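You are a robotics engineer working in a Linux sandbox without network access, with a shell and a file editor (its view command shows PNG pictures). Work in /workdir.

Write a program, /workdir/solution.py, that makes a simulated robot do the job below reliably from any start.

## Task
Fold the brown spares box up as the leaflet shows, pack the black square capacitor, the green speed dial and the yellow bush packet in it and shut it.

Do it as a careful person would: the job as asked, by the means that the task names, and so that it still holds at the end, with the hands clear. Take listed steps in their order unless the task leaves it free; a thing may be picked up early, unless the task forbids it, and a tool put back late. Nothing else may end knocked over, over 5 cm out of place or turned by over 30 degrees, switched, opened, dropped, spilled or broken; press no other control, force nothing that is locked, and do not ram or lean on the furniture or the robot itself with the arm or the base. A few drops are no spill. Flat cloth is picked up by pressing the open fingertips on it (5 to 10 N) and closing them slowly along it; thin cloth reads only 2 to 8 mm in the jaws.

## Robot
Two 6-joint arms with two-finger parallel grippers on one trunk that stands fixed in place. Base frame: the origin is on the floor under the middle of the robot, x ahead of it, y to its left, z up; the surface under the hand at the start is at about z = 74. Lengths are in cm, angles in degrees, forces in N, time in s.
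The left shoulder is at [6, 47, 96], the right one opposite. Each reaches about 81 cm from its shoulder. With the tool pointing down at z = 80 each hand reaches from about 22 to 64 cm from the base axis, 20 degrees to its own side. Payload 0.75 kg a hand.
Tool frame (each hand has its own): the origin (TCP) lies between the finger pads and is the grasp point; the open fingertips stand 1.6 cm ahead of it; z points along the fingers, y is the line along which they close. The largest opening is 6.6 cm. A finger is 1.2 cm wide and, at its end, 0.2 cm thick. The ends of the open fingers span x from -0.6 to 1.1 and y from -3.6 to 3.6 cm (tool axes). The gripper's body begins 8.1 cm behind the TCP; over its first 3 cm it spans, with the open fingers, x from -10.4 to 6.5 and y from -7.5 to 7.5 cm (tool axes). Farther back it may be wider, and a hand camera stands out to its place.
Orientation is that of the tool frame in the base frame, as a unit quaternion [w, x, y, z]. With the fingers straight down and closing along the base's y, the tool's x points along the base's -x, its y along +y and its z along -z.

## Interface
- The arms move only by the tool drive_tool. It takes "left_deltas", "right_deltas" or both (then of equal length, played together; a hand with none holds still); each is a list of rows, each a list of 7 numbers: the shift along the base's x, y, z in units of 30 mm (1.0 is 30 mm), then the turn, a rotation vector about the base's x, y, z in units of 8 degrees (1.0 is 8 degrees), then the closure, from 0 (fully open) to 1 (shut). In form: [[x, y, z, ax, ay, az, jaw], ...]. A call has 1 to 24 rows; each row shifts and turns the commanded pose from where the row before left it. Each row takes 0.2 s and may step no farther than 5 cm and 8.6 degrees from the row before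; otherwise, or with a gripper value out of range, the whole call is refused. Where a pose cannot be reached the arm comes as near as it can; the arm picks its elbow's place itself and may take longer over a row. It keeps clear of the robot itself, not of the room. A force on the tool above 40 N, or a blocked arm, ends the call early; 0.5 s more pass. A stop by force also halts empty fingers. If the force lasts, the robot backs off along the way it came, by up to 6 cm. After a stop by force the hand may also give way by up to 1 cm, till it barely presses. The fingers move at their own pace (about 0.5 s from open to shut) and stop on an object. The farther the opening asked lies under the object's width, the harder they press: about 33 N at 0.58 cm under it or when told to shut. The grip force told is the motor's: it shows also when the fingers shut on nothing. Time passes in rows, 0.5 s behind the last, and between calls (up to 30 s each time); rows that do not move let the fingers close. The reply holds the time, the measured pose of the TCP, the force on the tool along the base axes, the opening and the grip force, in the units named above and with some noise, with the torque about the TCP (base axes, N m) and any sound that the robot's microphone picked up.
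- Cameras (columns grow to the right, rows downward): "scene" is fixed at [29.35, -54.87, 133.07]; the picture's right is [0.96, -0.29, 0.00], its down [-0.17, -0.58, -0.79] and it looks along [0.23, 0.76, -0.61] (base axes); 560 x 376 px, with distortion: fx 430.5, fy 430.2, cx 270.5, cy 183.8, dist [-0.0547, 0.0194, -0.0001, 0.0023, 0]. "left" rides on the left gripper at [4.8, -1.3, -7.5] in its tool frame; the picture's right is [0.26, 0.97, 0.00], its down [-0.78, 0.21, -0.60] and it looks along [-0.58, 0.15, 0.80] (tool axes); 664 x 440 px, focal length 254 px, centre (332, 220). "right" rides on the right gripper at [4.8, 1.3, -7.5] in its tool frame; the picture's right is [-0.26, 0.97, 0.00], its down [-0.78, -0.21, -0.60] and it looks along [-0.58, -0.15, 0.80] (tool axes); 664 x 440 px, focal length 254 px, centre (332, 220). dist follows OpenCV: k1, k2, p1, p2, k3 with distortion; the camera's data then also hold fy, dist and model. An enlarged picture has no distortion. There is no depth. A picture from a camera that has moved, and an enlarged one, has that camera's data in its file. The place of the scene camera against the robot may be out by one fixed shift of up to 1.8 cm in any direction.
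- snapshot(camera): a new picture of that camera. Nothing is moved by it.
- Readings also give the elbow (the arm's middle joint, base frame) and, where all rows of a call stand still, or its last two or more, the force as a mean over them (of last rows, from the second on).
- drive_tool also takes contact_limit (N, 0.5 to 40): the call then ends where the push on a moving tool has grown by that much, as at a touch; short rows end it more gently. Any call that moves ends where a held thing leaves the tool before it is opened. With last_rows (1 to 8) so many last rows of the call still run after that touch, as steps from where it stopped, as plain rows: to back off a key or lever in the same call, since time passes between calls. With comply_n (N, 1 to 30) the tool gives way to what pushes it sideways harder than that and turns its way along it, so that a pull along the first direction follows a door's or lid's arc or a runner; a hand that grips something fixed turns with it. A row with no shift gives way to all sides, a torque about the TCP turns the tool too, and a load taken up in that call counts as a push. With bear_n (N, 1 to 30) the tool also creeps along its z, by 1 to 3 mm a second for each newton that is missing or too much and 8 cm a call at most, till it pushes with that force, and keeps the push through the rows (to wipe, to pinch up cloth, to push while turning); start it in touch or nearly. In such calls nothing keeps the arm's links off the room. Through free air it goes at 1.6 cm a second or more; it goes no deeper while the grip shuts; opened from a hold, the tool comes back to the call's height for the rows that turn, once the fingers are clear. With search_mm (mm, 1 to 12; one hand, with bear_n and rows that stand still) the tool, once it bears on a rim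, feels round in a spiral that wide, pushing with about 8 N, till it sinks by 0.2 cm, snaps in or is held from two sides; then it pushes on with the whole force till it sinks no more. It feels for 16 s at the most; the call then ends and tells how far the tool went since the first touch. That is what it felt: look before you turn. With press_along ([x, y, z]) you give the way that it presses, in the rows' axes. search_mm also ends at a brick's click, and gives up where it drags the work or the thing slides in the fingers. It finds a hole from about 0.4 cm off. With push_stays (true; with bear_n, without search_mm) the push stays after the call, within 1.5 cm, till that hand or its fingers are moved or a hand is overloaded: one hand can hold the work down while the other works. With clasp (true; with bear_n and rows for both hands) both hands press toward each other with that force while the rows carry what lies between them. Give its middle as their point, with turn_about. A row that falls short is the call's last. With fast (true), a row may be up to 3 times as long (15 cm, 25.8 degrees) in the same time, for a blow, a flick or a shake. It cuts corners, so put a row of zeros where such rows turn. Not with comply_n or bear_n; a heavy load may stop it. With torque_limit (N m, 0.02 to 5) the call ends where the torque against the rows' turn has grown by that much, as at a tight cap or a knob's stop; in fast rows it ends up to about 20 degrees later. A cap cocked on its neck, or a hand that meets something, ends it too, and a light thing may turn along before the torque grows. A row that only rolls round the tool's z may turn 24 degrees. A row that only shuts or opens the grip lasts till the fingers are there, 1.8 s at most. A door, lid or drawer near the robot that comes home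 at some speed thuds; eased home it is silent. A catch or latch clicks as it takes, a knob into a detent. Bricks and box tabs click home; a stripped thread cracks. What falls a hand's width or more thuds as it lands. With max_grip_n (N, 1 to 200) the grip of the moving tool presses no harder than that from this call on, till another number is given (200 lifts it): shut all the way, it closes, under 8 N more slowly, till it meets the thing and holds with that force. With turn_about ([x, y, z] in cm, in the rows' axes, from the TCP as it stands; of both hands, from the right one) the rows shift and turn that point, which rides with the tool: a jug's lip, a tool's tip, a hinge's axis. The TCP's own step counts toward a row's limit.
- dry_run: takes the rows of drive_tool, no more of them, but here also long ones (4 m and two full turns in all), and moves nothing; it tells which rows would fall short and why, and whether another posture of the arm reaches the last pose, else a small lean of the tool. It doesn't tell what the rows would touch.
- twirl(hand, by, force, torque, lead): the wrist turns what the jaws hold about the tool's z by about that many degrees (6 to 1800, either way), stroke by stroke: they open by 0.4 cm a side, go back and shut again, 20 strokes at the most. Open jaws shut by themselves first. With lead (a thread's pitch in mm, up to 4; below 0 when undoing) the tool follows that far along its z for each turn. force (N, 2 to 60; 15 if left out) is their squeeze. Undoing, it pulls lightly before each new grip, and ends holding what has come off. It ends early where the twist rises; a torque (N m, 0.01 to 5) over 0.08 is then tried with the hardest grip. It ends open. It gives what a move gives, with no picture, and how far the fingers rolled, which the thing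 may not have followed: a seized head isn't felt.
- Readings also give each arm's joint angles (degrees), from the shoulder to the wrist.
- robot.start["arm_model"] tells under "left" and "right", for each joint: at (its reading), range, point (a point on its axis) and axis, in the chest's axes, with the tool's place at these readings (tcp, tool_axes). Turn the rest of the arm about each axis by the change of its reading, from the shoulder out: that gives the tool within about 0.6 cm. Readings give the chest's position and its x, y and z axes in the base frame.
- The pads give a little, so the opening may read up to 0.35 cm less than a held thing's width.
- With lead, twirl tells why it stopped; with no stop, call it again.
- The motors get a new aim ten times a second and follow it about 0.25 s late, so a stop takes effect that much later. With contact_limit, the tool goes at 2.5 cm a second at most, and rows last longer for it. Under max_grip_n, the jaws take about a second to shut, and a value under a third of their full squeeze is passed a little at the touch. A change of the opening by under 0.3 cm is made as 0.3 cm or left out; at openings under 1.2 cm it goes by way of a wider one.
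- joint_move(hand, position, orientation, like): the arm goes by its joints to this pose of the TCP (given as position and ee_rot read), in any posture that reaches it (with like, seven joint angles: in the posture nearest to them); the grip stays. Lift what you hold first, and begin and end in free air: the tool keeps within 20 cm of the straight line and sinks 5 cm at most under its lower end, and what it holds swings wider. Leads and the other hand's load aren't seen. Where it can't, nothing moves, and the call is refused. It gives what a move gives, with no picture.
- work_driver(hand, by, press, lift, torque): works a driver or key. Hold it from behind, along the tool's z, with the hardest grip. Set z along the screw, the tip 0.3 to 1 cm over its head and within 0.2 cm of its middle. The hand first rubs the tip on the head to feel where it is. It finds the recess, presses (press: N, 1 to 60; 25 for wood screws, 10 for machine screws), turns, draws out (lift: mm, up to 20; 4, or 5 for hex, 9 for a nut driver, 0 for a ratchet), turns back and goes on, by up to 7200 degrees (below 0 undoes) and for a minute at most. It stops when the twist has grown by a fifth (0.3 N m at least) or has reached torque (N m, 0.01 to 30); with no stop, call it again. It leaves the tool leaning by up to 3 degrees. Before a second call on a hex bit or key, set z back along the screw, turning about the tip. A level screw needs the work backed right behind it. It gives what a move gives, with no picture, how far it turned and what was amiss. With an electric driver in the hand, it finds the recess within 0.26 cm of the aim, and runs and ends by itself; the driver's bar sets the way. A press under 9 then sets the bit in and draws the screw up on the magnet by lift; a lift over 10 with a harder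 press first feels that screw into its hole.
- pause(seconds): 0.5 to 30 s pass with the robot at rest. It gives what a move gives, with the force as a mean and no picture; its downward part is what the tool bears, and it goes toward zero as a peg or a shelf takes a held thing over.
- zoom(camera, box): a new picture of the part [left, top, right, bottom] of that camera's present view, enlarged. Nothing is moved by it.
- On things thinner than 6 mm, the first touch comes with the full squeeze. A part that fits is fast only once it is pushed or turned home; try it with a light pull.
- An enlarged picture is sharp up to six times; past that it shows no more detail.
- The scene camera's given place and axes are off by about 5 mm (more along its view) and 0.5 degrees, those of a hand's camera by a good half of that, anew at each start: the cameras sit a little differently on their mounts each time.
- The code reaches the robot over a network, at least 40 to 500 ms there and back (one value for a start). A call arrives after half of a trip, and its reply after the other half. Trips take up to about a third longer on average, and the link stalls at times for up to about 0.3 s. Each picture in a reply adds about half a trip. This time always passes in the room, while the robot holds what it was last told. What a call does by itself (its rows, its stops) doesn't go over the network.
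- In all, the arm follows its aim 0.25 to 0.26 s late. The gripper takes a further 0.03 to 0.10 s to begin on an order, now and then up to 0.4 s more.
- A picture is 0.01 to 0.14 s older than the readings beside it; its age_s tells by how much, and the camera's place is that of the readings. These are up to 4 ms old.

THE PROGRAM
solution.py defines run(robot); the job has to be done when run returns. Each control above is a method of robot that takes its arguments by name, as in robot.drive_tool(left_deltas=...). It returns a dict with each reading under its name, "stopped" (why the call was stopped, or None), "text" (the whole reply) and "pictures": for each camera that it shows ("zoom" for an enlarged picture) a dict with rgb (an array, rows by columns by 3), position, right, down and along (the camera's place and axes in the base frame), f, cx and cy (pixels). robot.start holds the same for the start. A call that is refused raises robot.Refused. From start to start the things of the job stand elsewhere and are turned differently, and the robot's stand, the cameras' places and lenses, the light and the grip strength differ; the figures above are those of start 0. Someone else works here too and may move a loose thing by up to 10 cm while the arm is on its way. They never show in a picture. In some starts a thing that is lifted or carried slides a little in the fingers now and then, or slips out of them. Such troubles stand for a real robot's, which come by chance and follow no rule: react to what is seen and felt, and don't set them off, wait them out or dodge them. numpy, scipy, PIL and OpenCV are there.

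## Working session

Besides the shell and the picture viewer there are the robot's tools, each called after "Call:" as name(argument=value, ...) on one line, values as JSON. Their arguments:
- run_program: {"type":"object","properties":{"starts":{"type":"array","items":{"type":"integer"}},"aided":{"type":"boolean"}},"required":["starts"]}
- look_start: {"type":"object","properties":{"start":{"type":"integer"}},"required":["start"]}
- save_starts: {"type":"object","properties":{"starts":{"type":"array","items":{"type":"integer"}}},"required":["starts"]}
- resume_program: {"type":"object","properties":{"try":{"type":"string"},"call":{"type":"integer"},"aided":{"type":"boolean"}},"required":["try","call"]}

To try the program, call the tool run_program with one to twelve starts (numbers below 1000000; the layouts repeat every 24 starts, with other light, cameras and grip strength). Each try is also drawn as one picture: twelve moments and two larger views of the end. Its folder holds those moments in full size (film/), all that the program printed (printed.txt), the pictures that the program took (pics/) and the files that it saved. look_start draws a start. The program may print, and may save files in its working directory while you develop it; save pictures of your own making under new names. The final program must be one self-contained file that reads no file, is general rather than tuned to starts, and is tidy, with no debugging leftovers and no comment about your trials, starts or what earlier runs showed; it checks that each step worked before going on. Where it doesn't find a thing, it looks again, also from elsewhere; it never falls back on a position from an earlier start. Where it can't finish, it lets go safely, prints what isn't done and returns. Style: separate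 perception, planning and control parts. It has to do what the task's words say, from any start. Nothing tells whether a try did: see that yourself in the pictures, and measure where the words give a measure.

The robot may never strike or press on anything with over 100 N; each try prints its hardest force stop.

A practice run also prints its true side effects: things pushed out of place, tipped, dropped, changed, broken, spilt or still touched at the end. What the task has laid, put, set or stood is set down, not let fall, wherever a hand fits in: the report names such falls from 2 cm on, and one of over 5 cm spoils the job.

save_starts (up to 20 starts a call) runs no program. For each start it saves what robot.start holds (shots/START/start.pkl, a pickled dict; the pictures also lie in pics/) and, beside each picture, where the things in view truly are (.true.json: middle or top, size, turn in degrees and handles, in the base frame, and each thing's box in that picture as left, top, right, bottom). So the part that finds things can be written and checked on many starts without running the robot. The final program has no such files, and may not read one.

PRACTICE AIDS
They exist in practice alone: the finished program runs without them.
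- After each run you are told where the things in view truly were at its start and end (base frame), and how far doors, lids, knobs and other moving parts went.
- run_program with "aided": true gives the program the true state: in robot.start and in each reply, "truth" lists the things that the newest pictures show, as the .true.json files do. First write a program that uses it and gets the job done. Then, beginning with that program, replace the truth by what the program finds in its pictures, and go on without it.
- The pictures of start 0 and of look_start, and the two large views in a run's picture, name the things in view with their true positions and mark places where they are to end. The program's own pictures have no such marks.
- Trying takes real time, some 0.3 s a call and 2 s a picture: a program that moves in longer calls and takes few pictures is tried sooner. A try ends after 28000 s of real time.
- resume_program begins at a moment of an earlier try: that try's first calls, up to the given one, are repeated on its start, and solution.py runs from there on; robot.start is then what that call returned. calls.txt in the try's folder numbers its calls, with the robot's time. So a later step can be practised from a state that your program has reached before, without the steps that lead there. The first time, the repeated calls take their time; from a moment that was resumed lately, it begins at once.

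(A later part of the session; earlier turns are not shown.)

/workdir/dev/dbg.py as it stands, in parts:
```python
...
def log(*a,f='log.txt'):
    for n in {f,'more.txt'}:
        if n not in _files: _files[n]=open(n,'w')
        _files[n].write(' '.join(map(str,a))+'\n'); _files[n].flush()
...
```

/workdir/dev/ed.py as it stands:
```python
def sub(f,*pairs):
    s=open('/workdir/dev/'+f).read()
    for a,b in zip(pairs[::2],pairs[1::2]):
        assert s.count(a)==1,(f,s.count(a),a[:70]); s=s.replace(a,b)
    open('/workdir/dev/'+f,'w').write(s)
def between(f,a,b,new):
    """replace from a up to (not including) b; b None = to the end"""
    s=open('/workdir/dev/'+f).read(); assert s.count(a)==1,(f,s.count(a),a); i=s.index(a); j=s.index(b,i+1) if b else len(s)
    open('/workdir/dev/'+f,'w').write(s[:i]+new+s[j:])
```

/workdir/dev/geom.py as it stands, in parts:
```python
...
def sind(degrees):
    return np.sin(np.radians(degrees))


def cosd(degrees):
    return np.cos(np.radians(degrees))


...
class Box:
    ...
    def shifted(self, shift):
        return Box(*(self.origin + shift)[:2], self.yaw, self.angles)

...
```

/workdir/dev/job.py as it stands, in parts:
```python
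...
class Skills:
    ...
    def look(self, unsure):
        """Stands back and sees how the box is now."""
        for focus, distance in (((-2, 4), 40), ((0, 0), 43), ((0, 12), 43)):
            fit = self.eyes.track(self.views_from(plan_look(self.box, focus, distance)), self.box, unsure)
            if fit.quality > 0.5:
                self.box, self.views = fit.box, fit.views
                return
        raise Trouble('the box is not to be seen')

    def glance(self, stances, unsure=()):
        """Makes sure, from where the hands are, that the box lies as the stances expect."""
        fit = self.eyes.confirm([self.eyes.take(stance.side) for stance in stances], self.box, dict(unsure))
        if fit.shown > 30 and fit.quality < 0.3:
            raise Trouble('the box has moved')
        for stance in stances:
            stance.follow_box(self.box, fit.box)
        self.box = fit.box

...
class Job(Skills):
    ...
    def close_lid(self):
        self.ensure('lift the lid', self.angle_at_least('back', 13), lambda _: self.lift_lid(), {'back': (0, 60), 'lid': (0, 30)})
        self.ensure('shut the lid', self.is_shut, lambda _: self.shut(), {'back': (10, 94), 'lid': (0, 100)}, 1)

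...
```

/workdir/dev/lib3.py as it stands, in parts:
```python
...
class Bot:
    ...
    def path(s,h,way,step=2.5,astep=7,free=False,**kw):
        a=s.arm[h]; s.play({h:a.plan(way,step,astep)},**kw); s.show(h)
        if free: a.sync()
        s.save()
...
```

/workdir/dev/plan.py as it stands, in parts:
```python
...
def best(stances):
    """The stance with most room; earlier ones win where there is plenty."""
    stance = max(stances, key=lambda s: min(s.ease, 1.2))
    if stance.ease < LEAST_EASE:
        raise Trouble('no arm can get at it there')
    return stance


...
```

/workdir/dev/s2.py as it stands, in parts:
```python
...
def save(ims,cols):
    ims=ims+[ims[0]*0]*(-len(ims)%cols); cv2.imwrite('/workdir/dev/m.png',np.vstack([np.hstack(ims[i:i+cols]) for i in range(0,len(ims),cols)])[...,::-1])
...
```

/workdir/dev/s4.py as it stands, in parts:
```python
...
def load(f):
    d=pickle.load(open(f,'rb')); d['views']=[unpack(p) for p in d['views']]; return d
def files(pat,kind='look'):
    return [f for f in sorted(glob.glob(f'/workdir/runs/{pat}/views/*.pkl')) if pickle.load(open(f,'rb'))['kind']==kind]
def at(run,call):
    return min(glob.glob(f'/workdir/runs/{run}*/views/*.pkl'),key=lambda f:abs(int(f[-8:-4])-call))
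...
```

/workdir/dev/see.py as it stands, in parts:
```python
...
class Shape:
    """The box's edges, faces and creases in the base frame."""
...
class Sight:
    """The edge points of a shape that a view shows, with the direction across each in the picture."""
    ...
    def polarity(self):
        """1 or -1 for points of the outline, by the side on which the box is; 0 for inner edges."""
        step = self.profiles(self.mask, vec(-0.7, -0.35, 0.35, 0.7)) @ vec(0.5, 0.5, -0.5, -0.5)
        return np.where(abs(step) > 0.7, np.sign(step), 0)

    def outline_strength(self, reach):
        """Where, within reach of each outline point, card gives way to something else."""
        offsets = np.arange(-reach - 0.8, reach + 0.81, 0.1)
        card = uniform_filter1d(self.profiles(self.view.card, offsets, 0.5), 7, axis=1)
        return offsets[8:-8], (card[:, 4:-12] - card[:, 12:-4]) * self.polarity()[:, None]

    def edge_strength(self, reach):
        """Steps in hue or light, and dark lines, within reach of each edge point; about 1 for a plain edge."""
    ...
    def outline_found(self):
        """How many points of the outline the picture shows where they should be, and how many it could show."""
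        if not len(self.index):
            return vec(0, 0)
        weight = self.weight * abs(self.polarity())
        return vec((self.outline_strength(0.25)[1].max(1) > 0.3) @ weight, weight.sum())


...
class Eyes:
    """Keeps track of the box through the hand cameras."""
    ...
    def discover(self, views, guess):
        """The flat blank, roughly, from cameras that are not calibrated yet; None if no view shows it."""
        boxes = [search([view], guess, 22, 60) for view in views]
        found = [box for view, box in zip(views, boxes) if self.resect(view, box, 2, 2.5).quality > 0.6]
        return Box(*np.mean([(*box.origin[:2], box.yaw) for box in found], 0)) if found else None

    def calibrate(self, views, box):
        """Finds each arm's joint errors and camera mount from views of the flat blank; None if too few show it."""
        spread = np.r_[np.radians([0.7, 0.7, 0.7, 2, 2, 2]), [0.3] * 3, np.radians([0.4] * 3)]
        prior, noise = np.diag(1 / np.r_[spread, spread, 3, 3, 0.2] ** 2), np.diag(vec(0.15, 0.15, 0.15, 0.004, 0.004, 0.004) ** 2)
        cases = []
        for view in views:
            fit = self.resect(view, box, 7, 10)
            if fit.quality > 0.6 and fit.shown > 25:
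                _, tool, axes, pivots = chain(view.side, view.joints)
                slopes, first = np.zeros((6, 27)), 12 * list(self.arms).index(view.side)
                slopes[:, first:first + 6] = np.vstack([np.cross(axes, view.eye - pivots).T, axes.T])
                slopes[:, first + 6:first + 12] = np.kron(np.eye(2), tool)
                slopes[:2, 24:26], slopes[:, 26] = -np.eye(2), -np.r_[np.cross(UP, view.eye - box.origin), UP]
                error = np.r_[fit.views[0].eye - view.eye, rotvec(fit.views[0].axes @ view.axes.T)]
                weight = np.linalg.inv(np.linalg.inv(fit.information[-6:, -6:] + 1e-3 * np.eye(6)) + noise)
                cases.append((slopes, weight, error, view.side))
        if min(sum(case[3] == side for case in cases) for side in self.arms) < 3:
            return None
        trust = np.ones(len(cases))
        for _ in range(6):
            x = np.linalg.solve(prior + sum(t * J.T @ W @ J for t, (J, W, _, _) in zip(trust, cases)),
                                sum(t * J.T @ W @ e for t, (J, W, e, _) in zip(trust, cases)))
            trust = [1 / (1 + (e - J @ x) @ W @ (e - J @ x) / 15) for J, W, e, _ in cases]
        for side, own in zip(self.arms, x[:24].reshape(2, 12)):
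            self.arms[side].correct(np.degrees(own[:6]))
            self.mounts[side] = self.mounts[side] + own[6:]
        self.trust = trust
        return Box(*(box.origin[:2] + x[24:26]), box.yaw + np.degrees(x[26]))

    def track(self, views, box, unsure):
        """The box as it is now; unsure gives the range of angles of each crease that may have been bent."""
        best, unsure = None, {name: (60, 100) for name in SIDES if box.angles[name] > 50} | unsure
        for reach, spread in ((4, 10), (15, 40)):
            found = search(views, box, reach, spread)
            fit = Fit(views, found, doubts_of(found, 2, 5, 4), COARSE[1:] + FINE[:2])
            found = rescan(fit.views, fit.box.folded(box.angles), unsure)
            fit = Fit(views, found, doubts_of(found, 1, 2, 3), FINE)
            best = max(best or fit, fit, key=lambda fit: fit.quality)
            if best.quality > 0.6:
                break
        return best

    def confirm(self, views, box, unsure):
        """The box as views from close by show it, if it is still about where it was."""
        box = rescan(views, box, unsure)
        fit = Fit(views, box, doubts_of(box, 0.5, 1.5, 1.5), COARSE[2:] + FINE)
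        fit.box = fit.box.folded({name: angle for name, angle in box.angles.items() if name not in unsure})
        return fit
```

```bash
cd /workdir/dev; cat dbg.py
```

```text
import builtins,pickle,glob,os,time as _time
import job,see,ctl,plan
from job import *
np.set_printoptions(precision=1,suppress=True,linewidth=200)
NAME={'left side':'near side','right side':'far side','left front ear':'near front ear','right front ear':'far front ear','left back ear':'near back ear','right back ear':'far back ear','front wall':'front','wall top':'top','inner wall':'inner','back wall':'back','lid':'lid','lid flap':'flap','left lid wing':'near wing','right lid wing':'far wing'}
short=lambda k:''.join(w[0] for w in k.split()) if ' ' in k else k
_files={}
def log(*a,f='log.txt'):
    for n in {f,'more.txt'}:
        if n not in _files: _files[n]=open(n,'w')
        _files[n].write(' '.join(map(str,a))+'\n'); _files[n].flush()
def more(*a): log(*a,f='more.txt')
def desc(st):
    z=st.axes[:,2]; return f"{st.side[0]} tilt{np.degrees(np.arccos(-z[2])):.0f} az{np.degrees(np.arctan2(z[1],z[0])):.0f} x{st.axes[:,0].round(1)} f{st.finger} e{st.ease:.1f}"
class Spy:
    def __init__(s,robot):
        s.robot=robot; s.start=robot.start; s.Refused=robot.Refused; s.T={}; s.calls=0; s.time=robot.start['time']; s.shots=[]; s.take(robot.start)
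    def take(s,r):
        s.live={t['name']:t for t in r.get('truth',[])}; s.T.update(s.live); s.time=r.get('time',s.time)
    def __getattr__(s,name):
        def call(**k):
            s.calls+=1; r=getattr(s.robot,name)(**k); s.take(r); return r
        return call
    def box(s):
        b=s.T['brown spares box']; box=Box(*b['centre'][:2],b['yaw'],{NAME[n[17:]]:t['now'] for n,t in s.T.items() if n[17:] in NAME}); box.tilt=b['tilt']; return box
class DEyes(Eyes):
    def take(s,side):
        v=super().take(side); a=s.arms[side]
        v.pack=dict(side=side,png=cv2.imencode('.png',v.rgb)[1],eye=v.eye,axes=v.axes,f=v.focal,c=v.middle,joints=a.joints,opening=a.opening,hue=v.card_hue,call=s.robot.calls)
        return v
    def track(s,views,box,unsure,*a):
        s.last=(views,box,unsure); s.fit=super().track(views,box,unsure,*a); return s.fit
    def confirm(s,views,box,unsure):
        s.last=(views,box,unsure); s.fit=super().confirm(views,box,unsure); return s.fit
class DHands(Hands):
    def note(s,r):
        super().note(r); j=s.job; b=j.box
        ex=[l[:160] for l in r['text'].split('\n') if not l.startswith(('left_','right_','time','chest','truth','stops so','left j','right j'))]
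        if ex: log('TXT',r['time'],ex,f='log.txt' if r['stopped'] and 'held thing' not in r['stopped'] or 'heard' in str(ex) else 'more.txt')
    def play(s,rows,**o):
        try: super().play(rows,**o)
        finally:
            b=s.job.box
            more(' ',s.robot.calls,s.robot.time,*[f"{a.side[0]}{b.local(a.tip).round(1)} F{(b.axes.T@a.force).round(0)} w{a.opening:.1f}".replace('. ',' ').replace('  ',' ') for a in rows],f"b{o['bear_n']:.0f}" if 'bear_n' in o else '',s.job.changes())
class DJob(Job):
    assist=True
    def __init__(s,robot):
        JOB[:]=[s]; s.spy=robot=Spy(robot); job.Hands,job.Eyes=DHands,DEyes; super().__init__(robot); s.hands.job=s; s.step=0; s.seen={}; s.told={}; s.aided=bool(robot.T)
        builtins.print=lambda *a,**k:log('PRINT',s.spy.time,*a)
        for f in sorted(glob.glob(f"/workdir/runs/*/ck/{robot.start['time']:.1f}.pkl"))[::-1]:
            c=pickle.load(open(f,'rb'))
            if np.allclose(c['at'],robot.start['left_position'],atol=0.03):
                for side,v in c['arms'].items(): vars(s.arms[side]).update(v)
                vars(s.eyes).update(c['eyes']); vars(s).update(c['job']); s.hands.clicks=c['clicks']; robot.T=c['T']|robot.T; robot.calls=c['calls']; log('resumed',f[14:],'step',s.step); s.resumed=True; break
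    def checkpoint(s):
        s.hands.wait(0.5); os.makedirs('ck',exist_ok=True)
        pickle.dump(dict(at=s.hands.reply['left_position'],arms={k:dict(vars(a)) for k,a in s.arms.items()},eyes={k:v for k,v in vars(s.eyes).items() if k not in('robot','arms','last','fit')},
            job={k:v for k,v in vars(s).items() if k not in('spy','hands','arms','eyes','seen','told','aided','assist','views')},clicks=s.hands.clicks,T=s.spy.T,calls=s.spy.calls),open(f"ck/{s.spy.time:.1f}.pkl",'wb'))
    def changes(s):
        if not s.aided: return ''
        b=s.spy.box(); now={short(k):f'{v:.0f}'.replace('-0','0') for k,v in b.angles.items()}|{'box':f'({b.origin[0]:.1f},{b.origin[1]:.1f},{b.yaw:.0f})','tilt':str(b.tilt)}|{i.colour:'(%.1f,%.1f,%.1f)t%s'%(*b.local(vec(*t['centre'])),t['tilt']) for i in ITEMS for t in [s.spy.T.get(i.name)] if t and 10<=s.step<=12}
        o=' '.join(f'{k}={v}' for k,v in now.items() if s.seen.get(k,'0')!=v); s.seen=now; return o
    def report(s,kind):
        views,prior,unsure=s.eyes.last; fit=s.eyes.fit; e=fit.box
        if s.aided and kind=='look': s.spy.snapshot(camera='scene')
        t=s.spy.box() if s.aided else e
        if not hasattr(s,'offset'): s.offset=e.origin-t.origin; log('offset',s.offset[:2],*[a.error for a in s.arms.values()])
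        t=t.shifted(s.offset)
        os.makedirs('views',exist_ok=True); pickle.dump(dict(kind=kind,views=[v.pack for v in views],prior=prior,unsure=unsure,truth=t if s.aided else None,est=e,live=list(s.spy.live),T=s.spy.T),open(f'views/{s.spy.calls:04d}.pkl','wb'))
        d=np.r_[e.origin[:2]-t.origin[:2],e.yaw-t.yaw]; o=[]; miss=np.linalg.norm(d[:2])>1.2 or abs(d[2])>4
        for k,v in t.angles.items():
            err=e.angles[k]-v
            if abs(v-s.told.get(k,0))>2.5 or abs(err)>4 or k in unsure: o.append(f'{short(k)}={v:.0f}'+(f'({err:+.0f})' if abs(err)>=2.5 else '')); s.told[k]=v
            miss|=abs(err)>10
        if kind=='look': s.checkpoint()
        log(kind[0].upper(),f'{s.spy.time:.0f}s c{s.spy.calls} q{fit.quality:.2f}/{fit.shown:.0f} ({t.origin[0]:.1f},{t.origin[1]:.1f},{t.yaw:.0f})'+(f'{d.round(1)}' if abs(d[:2]).max()>0.45 or abs(d[2])>1.5 else ''),*o,'MISS'*bool(miss),f='log.txt' if kind=='look' or unsure or miss else 'more.txt')
        if miss and s.assist:
            s.box=Box(*(t if np.linalg.norm(d[:2])>1.2 or abs(d[2])>4 else e).origin[:2],t.yaw,{k:v if abs(e.angles[k]-v)>6 else e.angles[k] for k,v in t.angles.items()})
            if kind=='look': s.checkpoint(); log('  fixed c%d'%s.spy.calls)
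    def look(s,*a):
        try: super().look(*a)
        finally: s.report('look')
    def glance(s,*a):
        try: super().glance(*a)
        finally: s.report('glance')
    def travel(s,*st):
        more('travel',*map(desc,st)); super().travel(*st)
    def go(s,last=99):
        try:
            if s.__dict__.pop('resumed',0) and s.step>=10: s.look({})
            for s.step in range(s.step,min(last+1,len(s.steps()))):
                more('STEP',s.step); s.steps()[s.step]()
            log('END',s.spy.time)
        except Trouble as t: log('FAIL step',s.step,s.spy.time,t)
_find=job.find_item
def find(views,item,box,middle,reach):
    e=_find(views,item,box,middle,reach); j=JOB[0]; t=j.spy.T.get(item.name); o=None
    if e is not None:
        o=str(e.place[:2])
        if t: o+=str(np.r_[e.place[:2]-t['centre'][:2]-j.offset[:2]+(turn(UP,t['yaw'])@X*0.4*(item.colour=='black'))[:2],(e.yaw-t['yaw']+90)%180-90])
    if len(views)==1:
        os.makedirs('close',exist_ok=True); pickle.dump(dict(views=[views[0].pack],est=box,item=item,T=j.spy.T,offset=j.offset),open(f'close/{j.spy.calls:04d}.pkl','wb'))
    log('  item',item.colour,o,f='log.txt' if len(views)==1 else 'more.txt'); return e
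job.find_item=find; JOB=[]
for n in ('drag','fold','fold_ear','nudge','pull','roll','carry','pack','lift_lid','shut'):
    if hasattr(Skills,n):
        def f(s,*a,n=n): log('>',n,*[getattr(x,'name',x) for x in a if type(x)!=tuple]); return getattr(Skills,n)(s,*a)
        setattr(DJob,n,f)
```

```bash
cd /workdir/dev; cat M; ./M 077 812 870 200; cat ../runs/077_start10/printed.txt | tail; ls ../runs/077_start10/views | tail -5; cat s4.py
```

```text
#!/bin/bash
# M run from to : per-call log
awk -v a=$2 -v b=$3 '$1+0>=a && $1+0<=b' /workdir/runs/$1*/more.txt | sed -e 's/^ *//' -e 's/\[ */[/g' -e 's/\.\? *\]/]/g' -e 's/  */ /g' -e 's/^\([0-9]*\) [0-9.]* /\1 /' | cut -c1-${4:-120}
816 l[-0.3 29.4 9.8] F[3 -3 -2] w4.0 r[-7.2 -4.1 9.1] F[-0 1 1] w0.0 
819 r[-6.9 -3.7 7.3] F[-1 -2 2] w0.0 
820 r[-6.9 -3.7 6.4] F[-1 -2 2] w0.0 
821 r[-6.9 -3.8 5.4] F[-2 -3 4] w0.0 b3 
822 r[-6.8 -3.7 5.4] F[-1 -3 4] w0.0 b3 box=(41.4,-4.4,2)
823 r[-6.8 -3.6 5.4] F[-1 -1 9] w0.0 
824 r[-6.8 -3.6 5.4] F[-2 -4 15] w0.0 
825 r[-6.6 -3.6 5.4] F[-4 -6 20] w0.0 b18 ns=90
827 l[-0.2 29.3 2.6] F[1 0 1] w4.0 ns=91
828 l[-0.2 29.3 1.6] F[1 0 1] w4.0 
829 l[-0.3 29 1.5] F[1 -2 5] w0.2 flap=71 ns=92 box=(41.4,-4.3,2)
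830 l[-0.6 28.7 5] F[-1 -4 -4] w0.2 lid=4 flap=70 ns=91 box=(41.3,-4.1,3)
831 l[-0.7 27.6 8.5] F[-1 -3 -6] w0.2 lid=8 flap=67
832 l[-0.7 25.8 12] F[-4 -1 -4] w0.2 lid=9 flap=64 box=(41.3,-4.0,3)
833 l[-0.7 23.5 14.9] F[-3 0 -4] w0.2 flap=62 nbe=88
834 l[-0.6 20.8 17.4] F[-4 2 -5] w0.2 flap=60 tilt=1
835 l[-0.5 17.6 19.3] F[-5 5 -6] w0.2 back=53 flap=59 box=(41.4,-4.0,2)
837 l[-0.2 26.4 11.6] F[3 -3 -1] w4.0 back=54 lid=0 flap=68 nbe=87 box=(41.4,-3.9,2) tilt=0
838 l[-1.5 26 16.4] F[0 1 -2] w4.0 
839 r[-6.5 -3.2 7.8] F[1 4 -3] w0.0 box=(41.5,-3.6,2)
840 l[1.2 16.6 29.1] F[-5 3 -2] w6.6 r[-7.6 -7.3 29.2] F[-1 1 -3] w6.6 fbe=86
846 l[-0.3 32.8 13.1] F[4 -0 -2] w0.0 r[-7.2 -3.9 9.2] F[0 1 1] w0.0 back=22
849 r[-6.8 -3.8 7.3] F[-1 -2 2] w0.0 
850 r[-6.9 -3.8 6.3] F[-1 -2 2] w0.0 
851 r[-6.7 -3.8 5.4] F[-3 -3 6] w0.0 b3 
852 r[-6.7 -3.8 5.4] F[-1 -3 6] w0.0 b3 
853 r[-6.7 -3.8 5.4] F[-3 -4 10] w0.0 
854 r[-6.7 -3.8 5.4] F[-4 -4 16] w0.0 ns=92 box=(41.6,-3.6,2)
855 r[-6.6 -3.7 5.4] F[-5 -7 20] w0.0 b18 
857 r[-6.6 -3.7 5.4] F[-4 -6 19] w0.0 
858 r[-8.4 -5.3 5.5] F[2 2 -3] w0.0 ns=91 box=(40.3,-5.1,1)
859 r[-8.5 -5.2 9.1] F[2 3 -2] w0.0 
860 l[1.4 16.7 28.9] F[-5 3 -2] w6.6 r[-8 -7.1 29.1] F[0 0 -2] w6.6 
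0826.pkl
0843.pkl
0848.pkl
0856.pkl
0863.pkl
from s2 import *
import glob,os
from multiprocessing import Pool
short=lambda k:''.join(w[0] for w in k.split()) if ' ' in k else k
def unpack(p):
    a=A(); a.side,a.joints,a.error,a.opening=p['side'],p['joints'],np.zeros(6),p['opening']
    v=View(dict(rgb=cv2.imdecode(p['png'],1),f=p['f'],cx=p['c'][0],cy=p['c'][1],position=p['eye'],along=p['axes'][:,2],down=p['axes'][:,1]),a,np.zeros(6)); v.tell_card(p['hue']); return v
def load(f):
    d=pickle.load(open(f,'rb')); d['views']=[unpack(p) for p in d['views']]; return d
def files(pat,kind='look'):
    return [f for f in sorted(glob.glob(f'/workdir/runs/{pat}/views/*.pkl')) if pickle.load(open(f,'rb'))['kind']==kind]
def at(run,call):
    return min(glob.glob(f'/workdir/runs/{run}*/views/*.pkl'),key=lambda f:abs(int(f[-8:-4])-call))
def picture(v,boxes,half=(165,110),S=2):
    c=v.project(boxes[0].at(0,-2,2))[0]; x0,y0=int(np.clip(c[0]-half[0],0,664-2*half[0])),int(np.clip(c[1]-half[1],0,440-2*half[1]))
    im=cv2.resize(v.rgb,None,fx=S,fy=S,interpolation=cv2.INTER_CUBIC)
    for b,col in zip(boxes,((0,255,0),(255,0,0))):
        for p in Sight(v,Shape(b)).pixels: cv2.circle(im,tuple(np.int32((p+0.5)*S)),1,col,-1)
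    return im[y0*S:(y0+2*half[1])*S,x0*S:(x0+2*half[0])*S]
if __name__=='__main__':
    ims=[]
    for a in sys.argv[1:]:
        d=load(at(*[f(x) for f,x in zip((str,int),a.split(':'))])); t=d['truth']
        fit=Fit(d['views'],t,doubts_of(t,1,2,0.01),FINE)
        ims+=[picture(v,[fit.box]) for v in fit.views]
    save(ims,2)
```

```bash
cd /workdir/dev; grep -E '^(G|L|travel|PRINT)' ../runs/077_start10/more.txt | tail -14 | cut -c1-220; cat s2.py | head -30; cat > s11.py <<'E'
from s4 import *
ims=[]
for a in sys.argv[1:]:
    d=load(at(*[f(x) for f,x in zip((str,int),a.split(':'))]))
    for v in d['views']:
        im=v.rgb.copy()
        for b,col in zip((d['est'],d['prior']),((255,0,0),(0,255,0))):
            for p in Sight(v,Shape(b)).pixels: cv2.circle(im,tuple(np.int32(p+0.5)),1,col,-1)
        ims.append(im)
save(ims,2)
E
python s11.py 077:843 077:848 077:856
```

```text
travel l tilt34 az-134 x[-0.9  0.3  0.3] f1 e1.3
travel l tilt28 az-118 x[-1.   0.3  0.1] f0 e2.3 r tilt22 az82 x[-0.9 -0.4 -0.2] f0 e5.3
L 1345s c815 q0.78/256 (40.9,-3.9,2)[0.5 0.1 0.4] front=90(-5) top=75(+6) flap=67 
travel l tilt20 az-51 x[-1.  -0.1 -0.2] f0 e0.9 r tilt55 az32 x[-0.5 -0.3 -0.8] f0 e1.2
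G 1349s c818 q0.58/116 (40.9,-3.9,2) front=90(-5) top=75(+6) 
G 1360s c826 q0.68/40 (41.0,-3.8,2) front=90(-5) top=75(+6) 
travel l tilt28 az-118 x[-1.   0.3  0.1] f0 e2.4 r tilt22 az83 x[-0.9 -0.4 -0.2] f0 e5.2
L 1404s c844 q0.76/222 (41.1,-3.0,2) top=75(+6) back=22(-10) lid=-0(+13) ns=91 MISS
travel l tilt48 az-88 x[ 0.  -0.7  0.7] f0 e1.5 r tilt55 az32 x[-0.5 -0.3 -0.8] f0 e1.4
G 1410s c848 q0.58/125 (41.1,-3.0,2) 
G 1420s c856 q0.15/42 (41.2,-3.0,2) 
PRINT 1420.0 While trying to shut the lid: the box has moved
travel l tilt29 az-118 x[-1.   0.3  0.1] f0 e2.5 r tilt22 az82 x[-0.9 -0.4 -0.2] f0 e4.9
L 1434s c864 q0.74/197 (39.9,-4.5,1) inner=104(-5) back=22(-3) lid=-0(+3) 
import pickle,time,sys
from see import *
np.set_printoptions(precision=2,suppress=True,linewidth=200)
class A:
    def correct(s,c): s.error=s.error+c
def draw(v,box,S=1):
    im=(255*(v.rgb/255)**0.8*(0.5+0.5*v.clear[...,None])).astype(np.uint8); im=cv2.resize(im,None,fx=S,fy=S,interpolation=cv2.INTER_CUBIC); s=Sight(v,Shape(box))
    if len(s.index):
        o,w=s.matches(0.3)
        for p,k in zip(s.pixels,w/s.weight): cv2.circle(im,tuple(np.int32((p+0.5)*S)),1,(0,255,0) if k>0.5 else (255,0,0),-1)
    return im
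def save(ims,cols):
    ims=ims+[ims[0]*0]*(-len(ims)%cols); cv2.imwrite('/workdir/dev/m.png',np.vstack([np.hstack(ims[i:i+cols]) for i in range(0,len(ims),cols)])[...,::-1])
if __name__=='__main__':
  for run in ('071_start13','071_start15'):
    D,b=pickle.load(open(f'/workdir/runs/{run}/D.pkl','rb'))
    for sel in (slice(0,None,4),slice(1,None,4),slice(2,None,4)):
        class Rb:
            def snapshot(s,camera): return {'pictures':{camera:s.d['pic']}}
        arms={s:A() for s in ('left','right')}; rb=Rb(); E=Eyes(rb,arms); V=[]
        for s,a in arms.items(): a.side,a.error,a.opening=s,np.zeros(6),6.6
        for d in D[sel]:
            rb.d=d; arms[d['side']].joints=d['q']; V.append(E.take(d['side']))
        t=time.time(); box=E.discover([V[1],V[-1]],Box(38,10,0)); t1=time.time()
        new=E.calibrate(V,box); print(np.array(b),np.r_[box.origin[:2],box.yaw],np.r_[new.origin[:2],new.yaw],'t %.1f %.1f'%(t1-t,time.time()-t1),np.array(E.trust))
        for s in arms: print('   ',arms[s].error,E.mounts[s][:3],np.degrees(E.mounts[s][3:]))
```

View /workdir/dev/m.png

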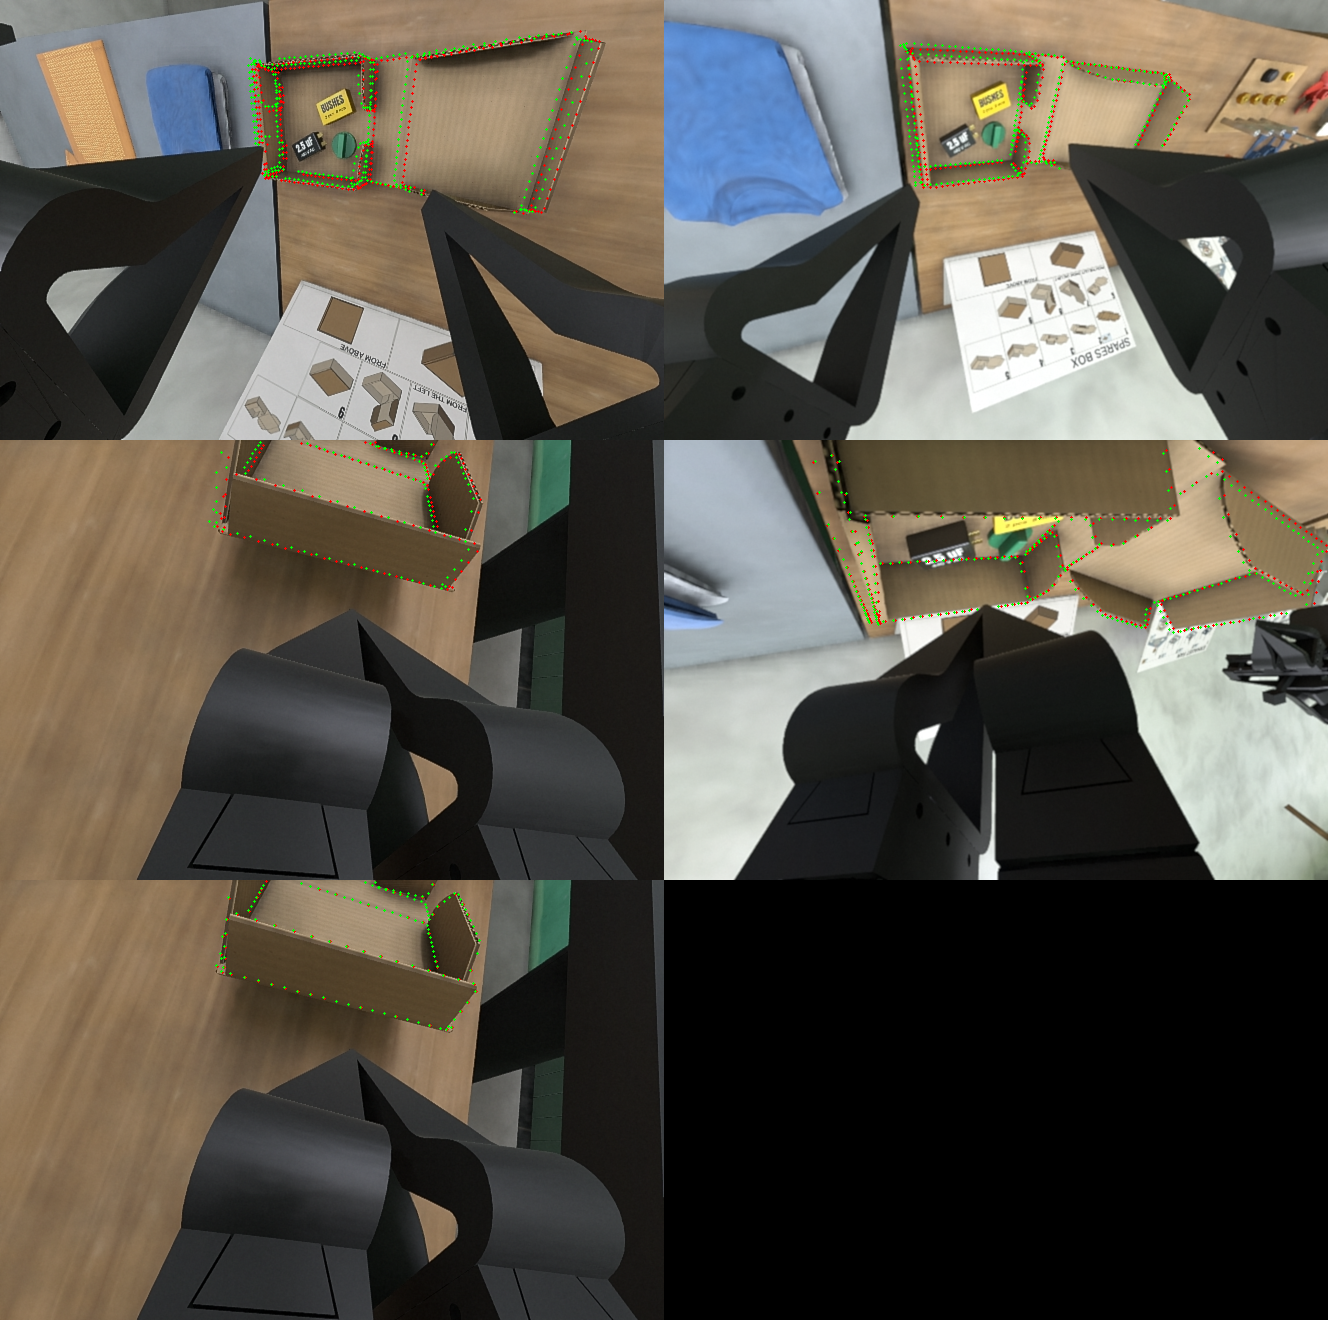

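```bash
cd /workdir/dev; cat > s12.py <<'E'
from s4 import *
def q2(fit):
    o=np.zeros(4)
    for v in fit.views:
        s=Sight(v,Shape(fit.box))
        if not len(s.index): continue
        w=s.weight*abs(s.polarity()); h=s.outline_strength(0.25)[1].max(1)>0.3; e=s.edge_strength(0.15)[1].max(1)>0.8
        o+=[h@w,(h|e)@w,w.sum(),0]
    return o[0]/(o[2]+5),o[1]/(o[2]+5),o[2]
def one(f):
    d=load(f); E=Eyes(None,{}); r=[q2(E.confirm(d['views'],d['prior'],d['unsure']))]
    rng=np.random.default_rng(int(f[-8:-4]))
    for dist in (3,7):
        a=rng.uniform(0,360); r.append(q2(E.confirm(d['views'],d['prior'].shifted(vec(cosd(a),sind(a),0)*dist),d['unsure'])))
    return np.array(r)
fs=files('07[457]*','glance')
R=np.array(Pool(2).map(one,fs))
for k,n in enumerate(('true','3cm','7cm')):
    m=R[:,k,2]>30
    print(n,m.sum(),len(m),np.percentile(R[m,k,0],(0,2,10,50,90,100)),np.percentile(R[m,k,1],(0,2,10,50,90,100)))
E
python s12.py
```

```text
true 129 138 [0.15 0.42 0.58 0.85 0.94 0.96] [0.57 0.71 0.83 0.91 0.95 0.96]
3cm 132 138 [0.   0.02 0.06 0.23 0.5  0.81] [0.01 0.03 0.08 0.25 0.54 0.85]
7cm 131 138 [0.   0.01 0.04 0.12 0.27 0.39] [0.   0.05 0.06 0.16 0.32 0.48]
```

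```bash
cd /workdir/dev
python - <<'E'
from ed import *
sub('see.py',"""        return vec((self.outline_strength(0.25)[1].max(1) > 0.3) @ weight, weight.sum())""",
"""        found = (self.outline_strength(0.25)[1].max(1) > 0.3) | (self.edge_strength(0.15)[1].max(1) > 0.8)
        return vec(found @ weight, weight.sum())""",
".quality > 0.6]",".quality > 0.65]","if fit.quality > 0.6 and fit.shown","if fit.quality > 0.65 and fit.shown","if best.quality > 0.6:","if best.quality > 0.7:")
sub('job.py',"fit.quality > 0.5:","fit.quality > 0.55:","fit.quality < 0.3:","fit.quality < 0.42:","{'back': (0, 60), 'lid': (0, 30)})","{'back': (0, 60)})")
E
cat ../solution.py
```

```text
import sys; sys.path.insert(0,'/workdir/dev')
from dbg import *
def run(robot):
    DJob(robot).go()
```

Call:
resume_program(try="077_start10", call=845, aided=true)

```text
start 10: the program ran to its end; ended at 1417 s after 12 calls; force stops 0; side effects: none; picture: runs/078_start10/film.png
truly, at the start (base frame, cm): brown spares box middle [41.6, 16.0, 74.1], turned -23.0 degrees; black square capacitor middle [64.7, 25.5, 74.9], turned 84.0 degrees; brown spares box inside top [41.7, 16.1, 74.3], turned -23.0 degrees; green speed dial middle [61.8, 10.0, 74.9], turned -155.0 degrees; yellow bush packet middle [63.3, -2.4, 74.9], turned 51.0 degrees; brown spares box left back ear middle [35.9, 30.1, 74.1], turned to 0.0 degrees (shut 90.0, open 0.0); brown spares box left lid wing middle [41.0, 39.6, 74.1], turned to 0.0 degrees (shut 90.0, open 0.0); brown spares box back wall middle [45.8, 26.0, 74.1], turned to -0.0 degrees (shut 90.0, open 0.0); brown spares box lid middle [49.9, 35.4, 74.1], turned to 0.0 degrees (shut 90.0, open 0.0); brown spares box left side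 middle [31.7, 20.2, 74.1], turned to -0.0 degrees (shut 90.0, open 0.0); brown spares box lid flap middle [53.7, 44.5, 74.1], turned to 0.0 degrees (shut 90.0, open 0.0); long spacer middle [41.8, 56.5, 78.6], turned 90.0 degrees; brown spares box right lid wing middle [59.0, 31.9, 74.1], turned to 0.0 degrees (shut 90.0, open 0.0); brown spares box right back ear middle [55.8, 21.7, 74.1], turned to 0.0 degrees (shut 90.0, open 0.0); brass thumb nut middle [36.8, 56.5, 75.5], turned 90.0 degrees; brown spares box inner wall middle [35.1, 0.6, 74.1], turned to -0.0 degrees (shut 90.0, open 0.0)
truly, at the end (base frame, cm): brown spares box middle [41.5, -3.6, 74.1], turned 2.0 degrees; black square capacitor middle [44.8, -5.4, 75.2], turned 120.0 degrees; brown spares box inside top [41.5, -3.5, 74.3], turned 2.0 degrees; green speed dial middle [44.2, 0.3, 75.2], turned 178.0 degrees; yellow bush packet middle [39.0, -1.1, 75.2], turned 115.0 degrees; brown spares box lid flap middle [40.4, 23.6, 84.0], turned to 67.5 degrees (shut 90.0, open 0.0); brown spares box left back ear middle [36.1, 4.1, 76.7], turned to 87.4 degrees (shut 90.0, open 0.0); brown spares box wall top middle [41.9, -11.5, 79.5], turned to 75.0 degrees (shut 90.0, open 0.0); brown spares box left side middle [33.5, -4.0, 76.8], turned to 91.4 degrees (shut 90.0, open 0.0); brown spares box left lid wing middle [33.4, 15.8, 81.0], turned to 100.4 degrees (shut 90.0, open 0.0); brown spares box right back ear middle [46.5, 4.6, 76.9], turned to 85.8 degrees (shut 90.0, open 0.0); brown spares box back wall middle [41.1, 7.0, 75.2], turned to 22.3 degrees (shut 90.0, open 0.0); brown spares box inner wall middle [41.8, -11.1, 77.0], turned to 103.9 degrees (shut 90.0, open 0.0); brown spares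 box lid middle [40.7, 16.5, 79.0], turned to -0.4 degrees (shut 90.0, open 0.0); brown spares box right lid wing middle [48.0, 16.4, 81.0], turned to 100.9 degrees (shut 90.0, open 0.0); brown spares box left front ear middle [36.7, -11.7, 76.7], turned to 89.6 degrees (shut 90.0, open 0.0)
truly, parts that move: brown spares box left back ear turns from 90 (shut) to 0 (open) degrees: 0 at the start, 0 to 88.5 on the way, 87.4 at the end; brown spares box left lid wing turns from 90 (shut) to 0 (open) degrees: 0 at the start, 0 to 172 on the way, 100.4 at the end; brown spares box back wall turns from 90 (shut) to 0 (open) degrees: -0 at the start, -0.1 to 54.1 on the way, 22.3 at the end; brown spares box lid turns from 90 (shut) to 0 (open) degrees: 0 at the start, -0.4 to 9.4 on the way, -0.4 at the end; brown spares box left side turns from 90 (shut) to 0 (open) degrees: -0 at the start, -0 to 91.5 on the way, 91.4 at the end; brown spares box lid flap turns from 90 (shut) to 0 (open) degrees: 0 at the start, 0 to 131.3 on the way, 67.5 at the end; brown spares box right lid wing turns from 90 (shut) to 0 (open) degrees: 0 at the start, 0 to 172 on the way, 100.9 at the end; brown spares box right back ear turns from 90 (shut) to 0 (open) degrees: 0 at the start, 0 to 85.8 on the way, 85.8 at the end
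```

```bash
cd /workdir/dev; ./L 1 220 | tail; tail -20 ../runs/078_start10/more.txt | cut -c1-200
```

```text
## runs/078_start10
FAIL step 0 1416.6 the flat box is not to be seen
STEP 0
travel l tilt28 az-119 x[-0.9  0.3  0.1] f0 e2.9 r tilt29 az76 x[-0.9 -0.3 -0.3] f0 e4.0
  1 1406.9 l[ 2.9 19.6 30.9] F[ 6 -0 0.] w6.6 r[-8.6 -9.6 29.2] F[-2 -4 -0.] w6.6  front=90 top=75 inner=104 back=22 flap=68 ns=91 nfe=90 nbe=87 nw=100 fbe=86 fw=101 box=(41.5,-3.6,2)
travel l tilt28 az-119 x[-0.9  0.3  0.1] f0 e2.2 r tilt36 az71 x[-0.8 -0.3 -0.4] f0 e2.5
  4 1409.9 l[ 2.4 19.5 31.3] F[5 0 0.] w6.6 r[-10.6 -12.4 25.9] F[-2 -7 -1.] w6.6  
travel l tilt28 az-119 x[-0.9  0.3  0.1] f0 e1.4 r tilt22 az83 x[-0.9 -0.3 -0.2] f0 e2.7
  7 1413.7 l[ 2.5 19.6 30.5] F[-6 2 -2.] w6.6 r[-5.8 -6.5 30.6] F[ 0 0 -2.] w6.6  fs=89
travel l tilt23 az-102 x[-0.9  0.3 -0.1] f0 e3.2 r tilt36 az71 x[-0.8 -0.3 -0.4] f0 e3.6
  10 1416.6 l[-1.8 19 31.6] F[ 6 -0 2.] w6.6 r[-10.7 -12.1 27 ] F[1 1 1.] w6.6  ffe=90
FAIL step 0 1416.6 the flat box is not to be seen
```

```bash
cd /workdir/runs; ls 077_start10/ck | tail -5; sed -n 840,848p 077_start10/calls.txt | cut -c1-120; head -3 078_start10/log.txt; head -2 077_start10/calls.txt | cut -c1-150; python - <<'E'
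import pickle,sys
sys.path.insert(0,'/workdir/dev')
import glob
for f in sorted(glob.glob('077_start10/ck/140*'))+sorted(glob.glob('077_start10/ck/139*')):
    c=pickle.load(open(f,'rb')); print(f,c['at'],c['calls'])
E
```

```text
1279.6.pkl
1344.8.pkl
1403.7.pkl
1405.0.pkl
1433.7.pkl
840 1400.9 s drive_tool
841 1401.1 s snapshot
842 1401.5 s snapshot
843 1402.4 s snapshot
844 1403.7 s pause
845 1405.0 s pause
846 1409.5 s drive_tool
847 1409.7 s snapshot
848 1410.0 s snapshot
FAIL step 0 1416.6 the flat box is not to be seen
1 2.1 s drive_tool
2 2.3 s snapshot
077_start10/ck/1403.7.pkl [42.39, 12.98, 105.29] 844
077_start10/ck/1405.0.pkl [42.4, 12.97, 105.3] 845
```

```bash
cd /workdir/dev; python - <<'E'
from ed import *
sub('dbg.py',"""        for f in sorted(glob.glob(f"/workdir/runs/*/ck/{robot.start['time']:.1f}.pkl"))[::-1]:
""","""        off=lambda f:abs(float(os.path.basename(f)[:-4])-robot.start['time'])
        if robot.start['time']>1: log('start',robot.start['time'],robot.start['left_position'])
        for f in sorted([f for f in sorted(glob.glob("/workdir/runs/*/ck/*.pkl"))[::-1] if off(f)<0.7],key=lambda f:round(off(f),1)):
""","atol=0.03","atol=0.08")
E
sed -n 844,848p ../runs/078_start10/calls.txt
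```

```text
844 1403.7 s pause
845 1405.0 s pause
846 1406.9 s drive_tool
847 1407.1 s snapshot
848 1407.5 s snapshot
```

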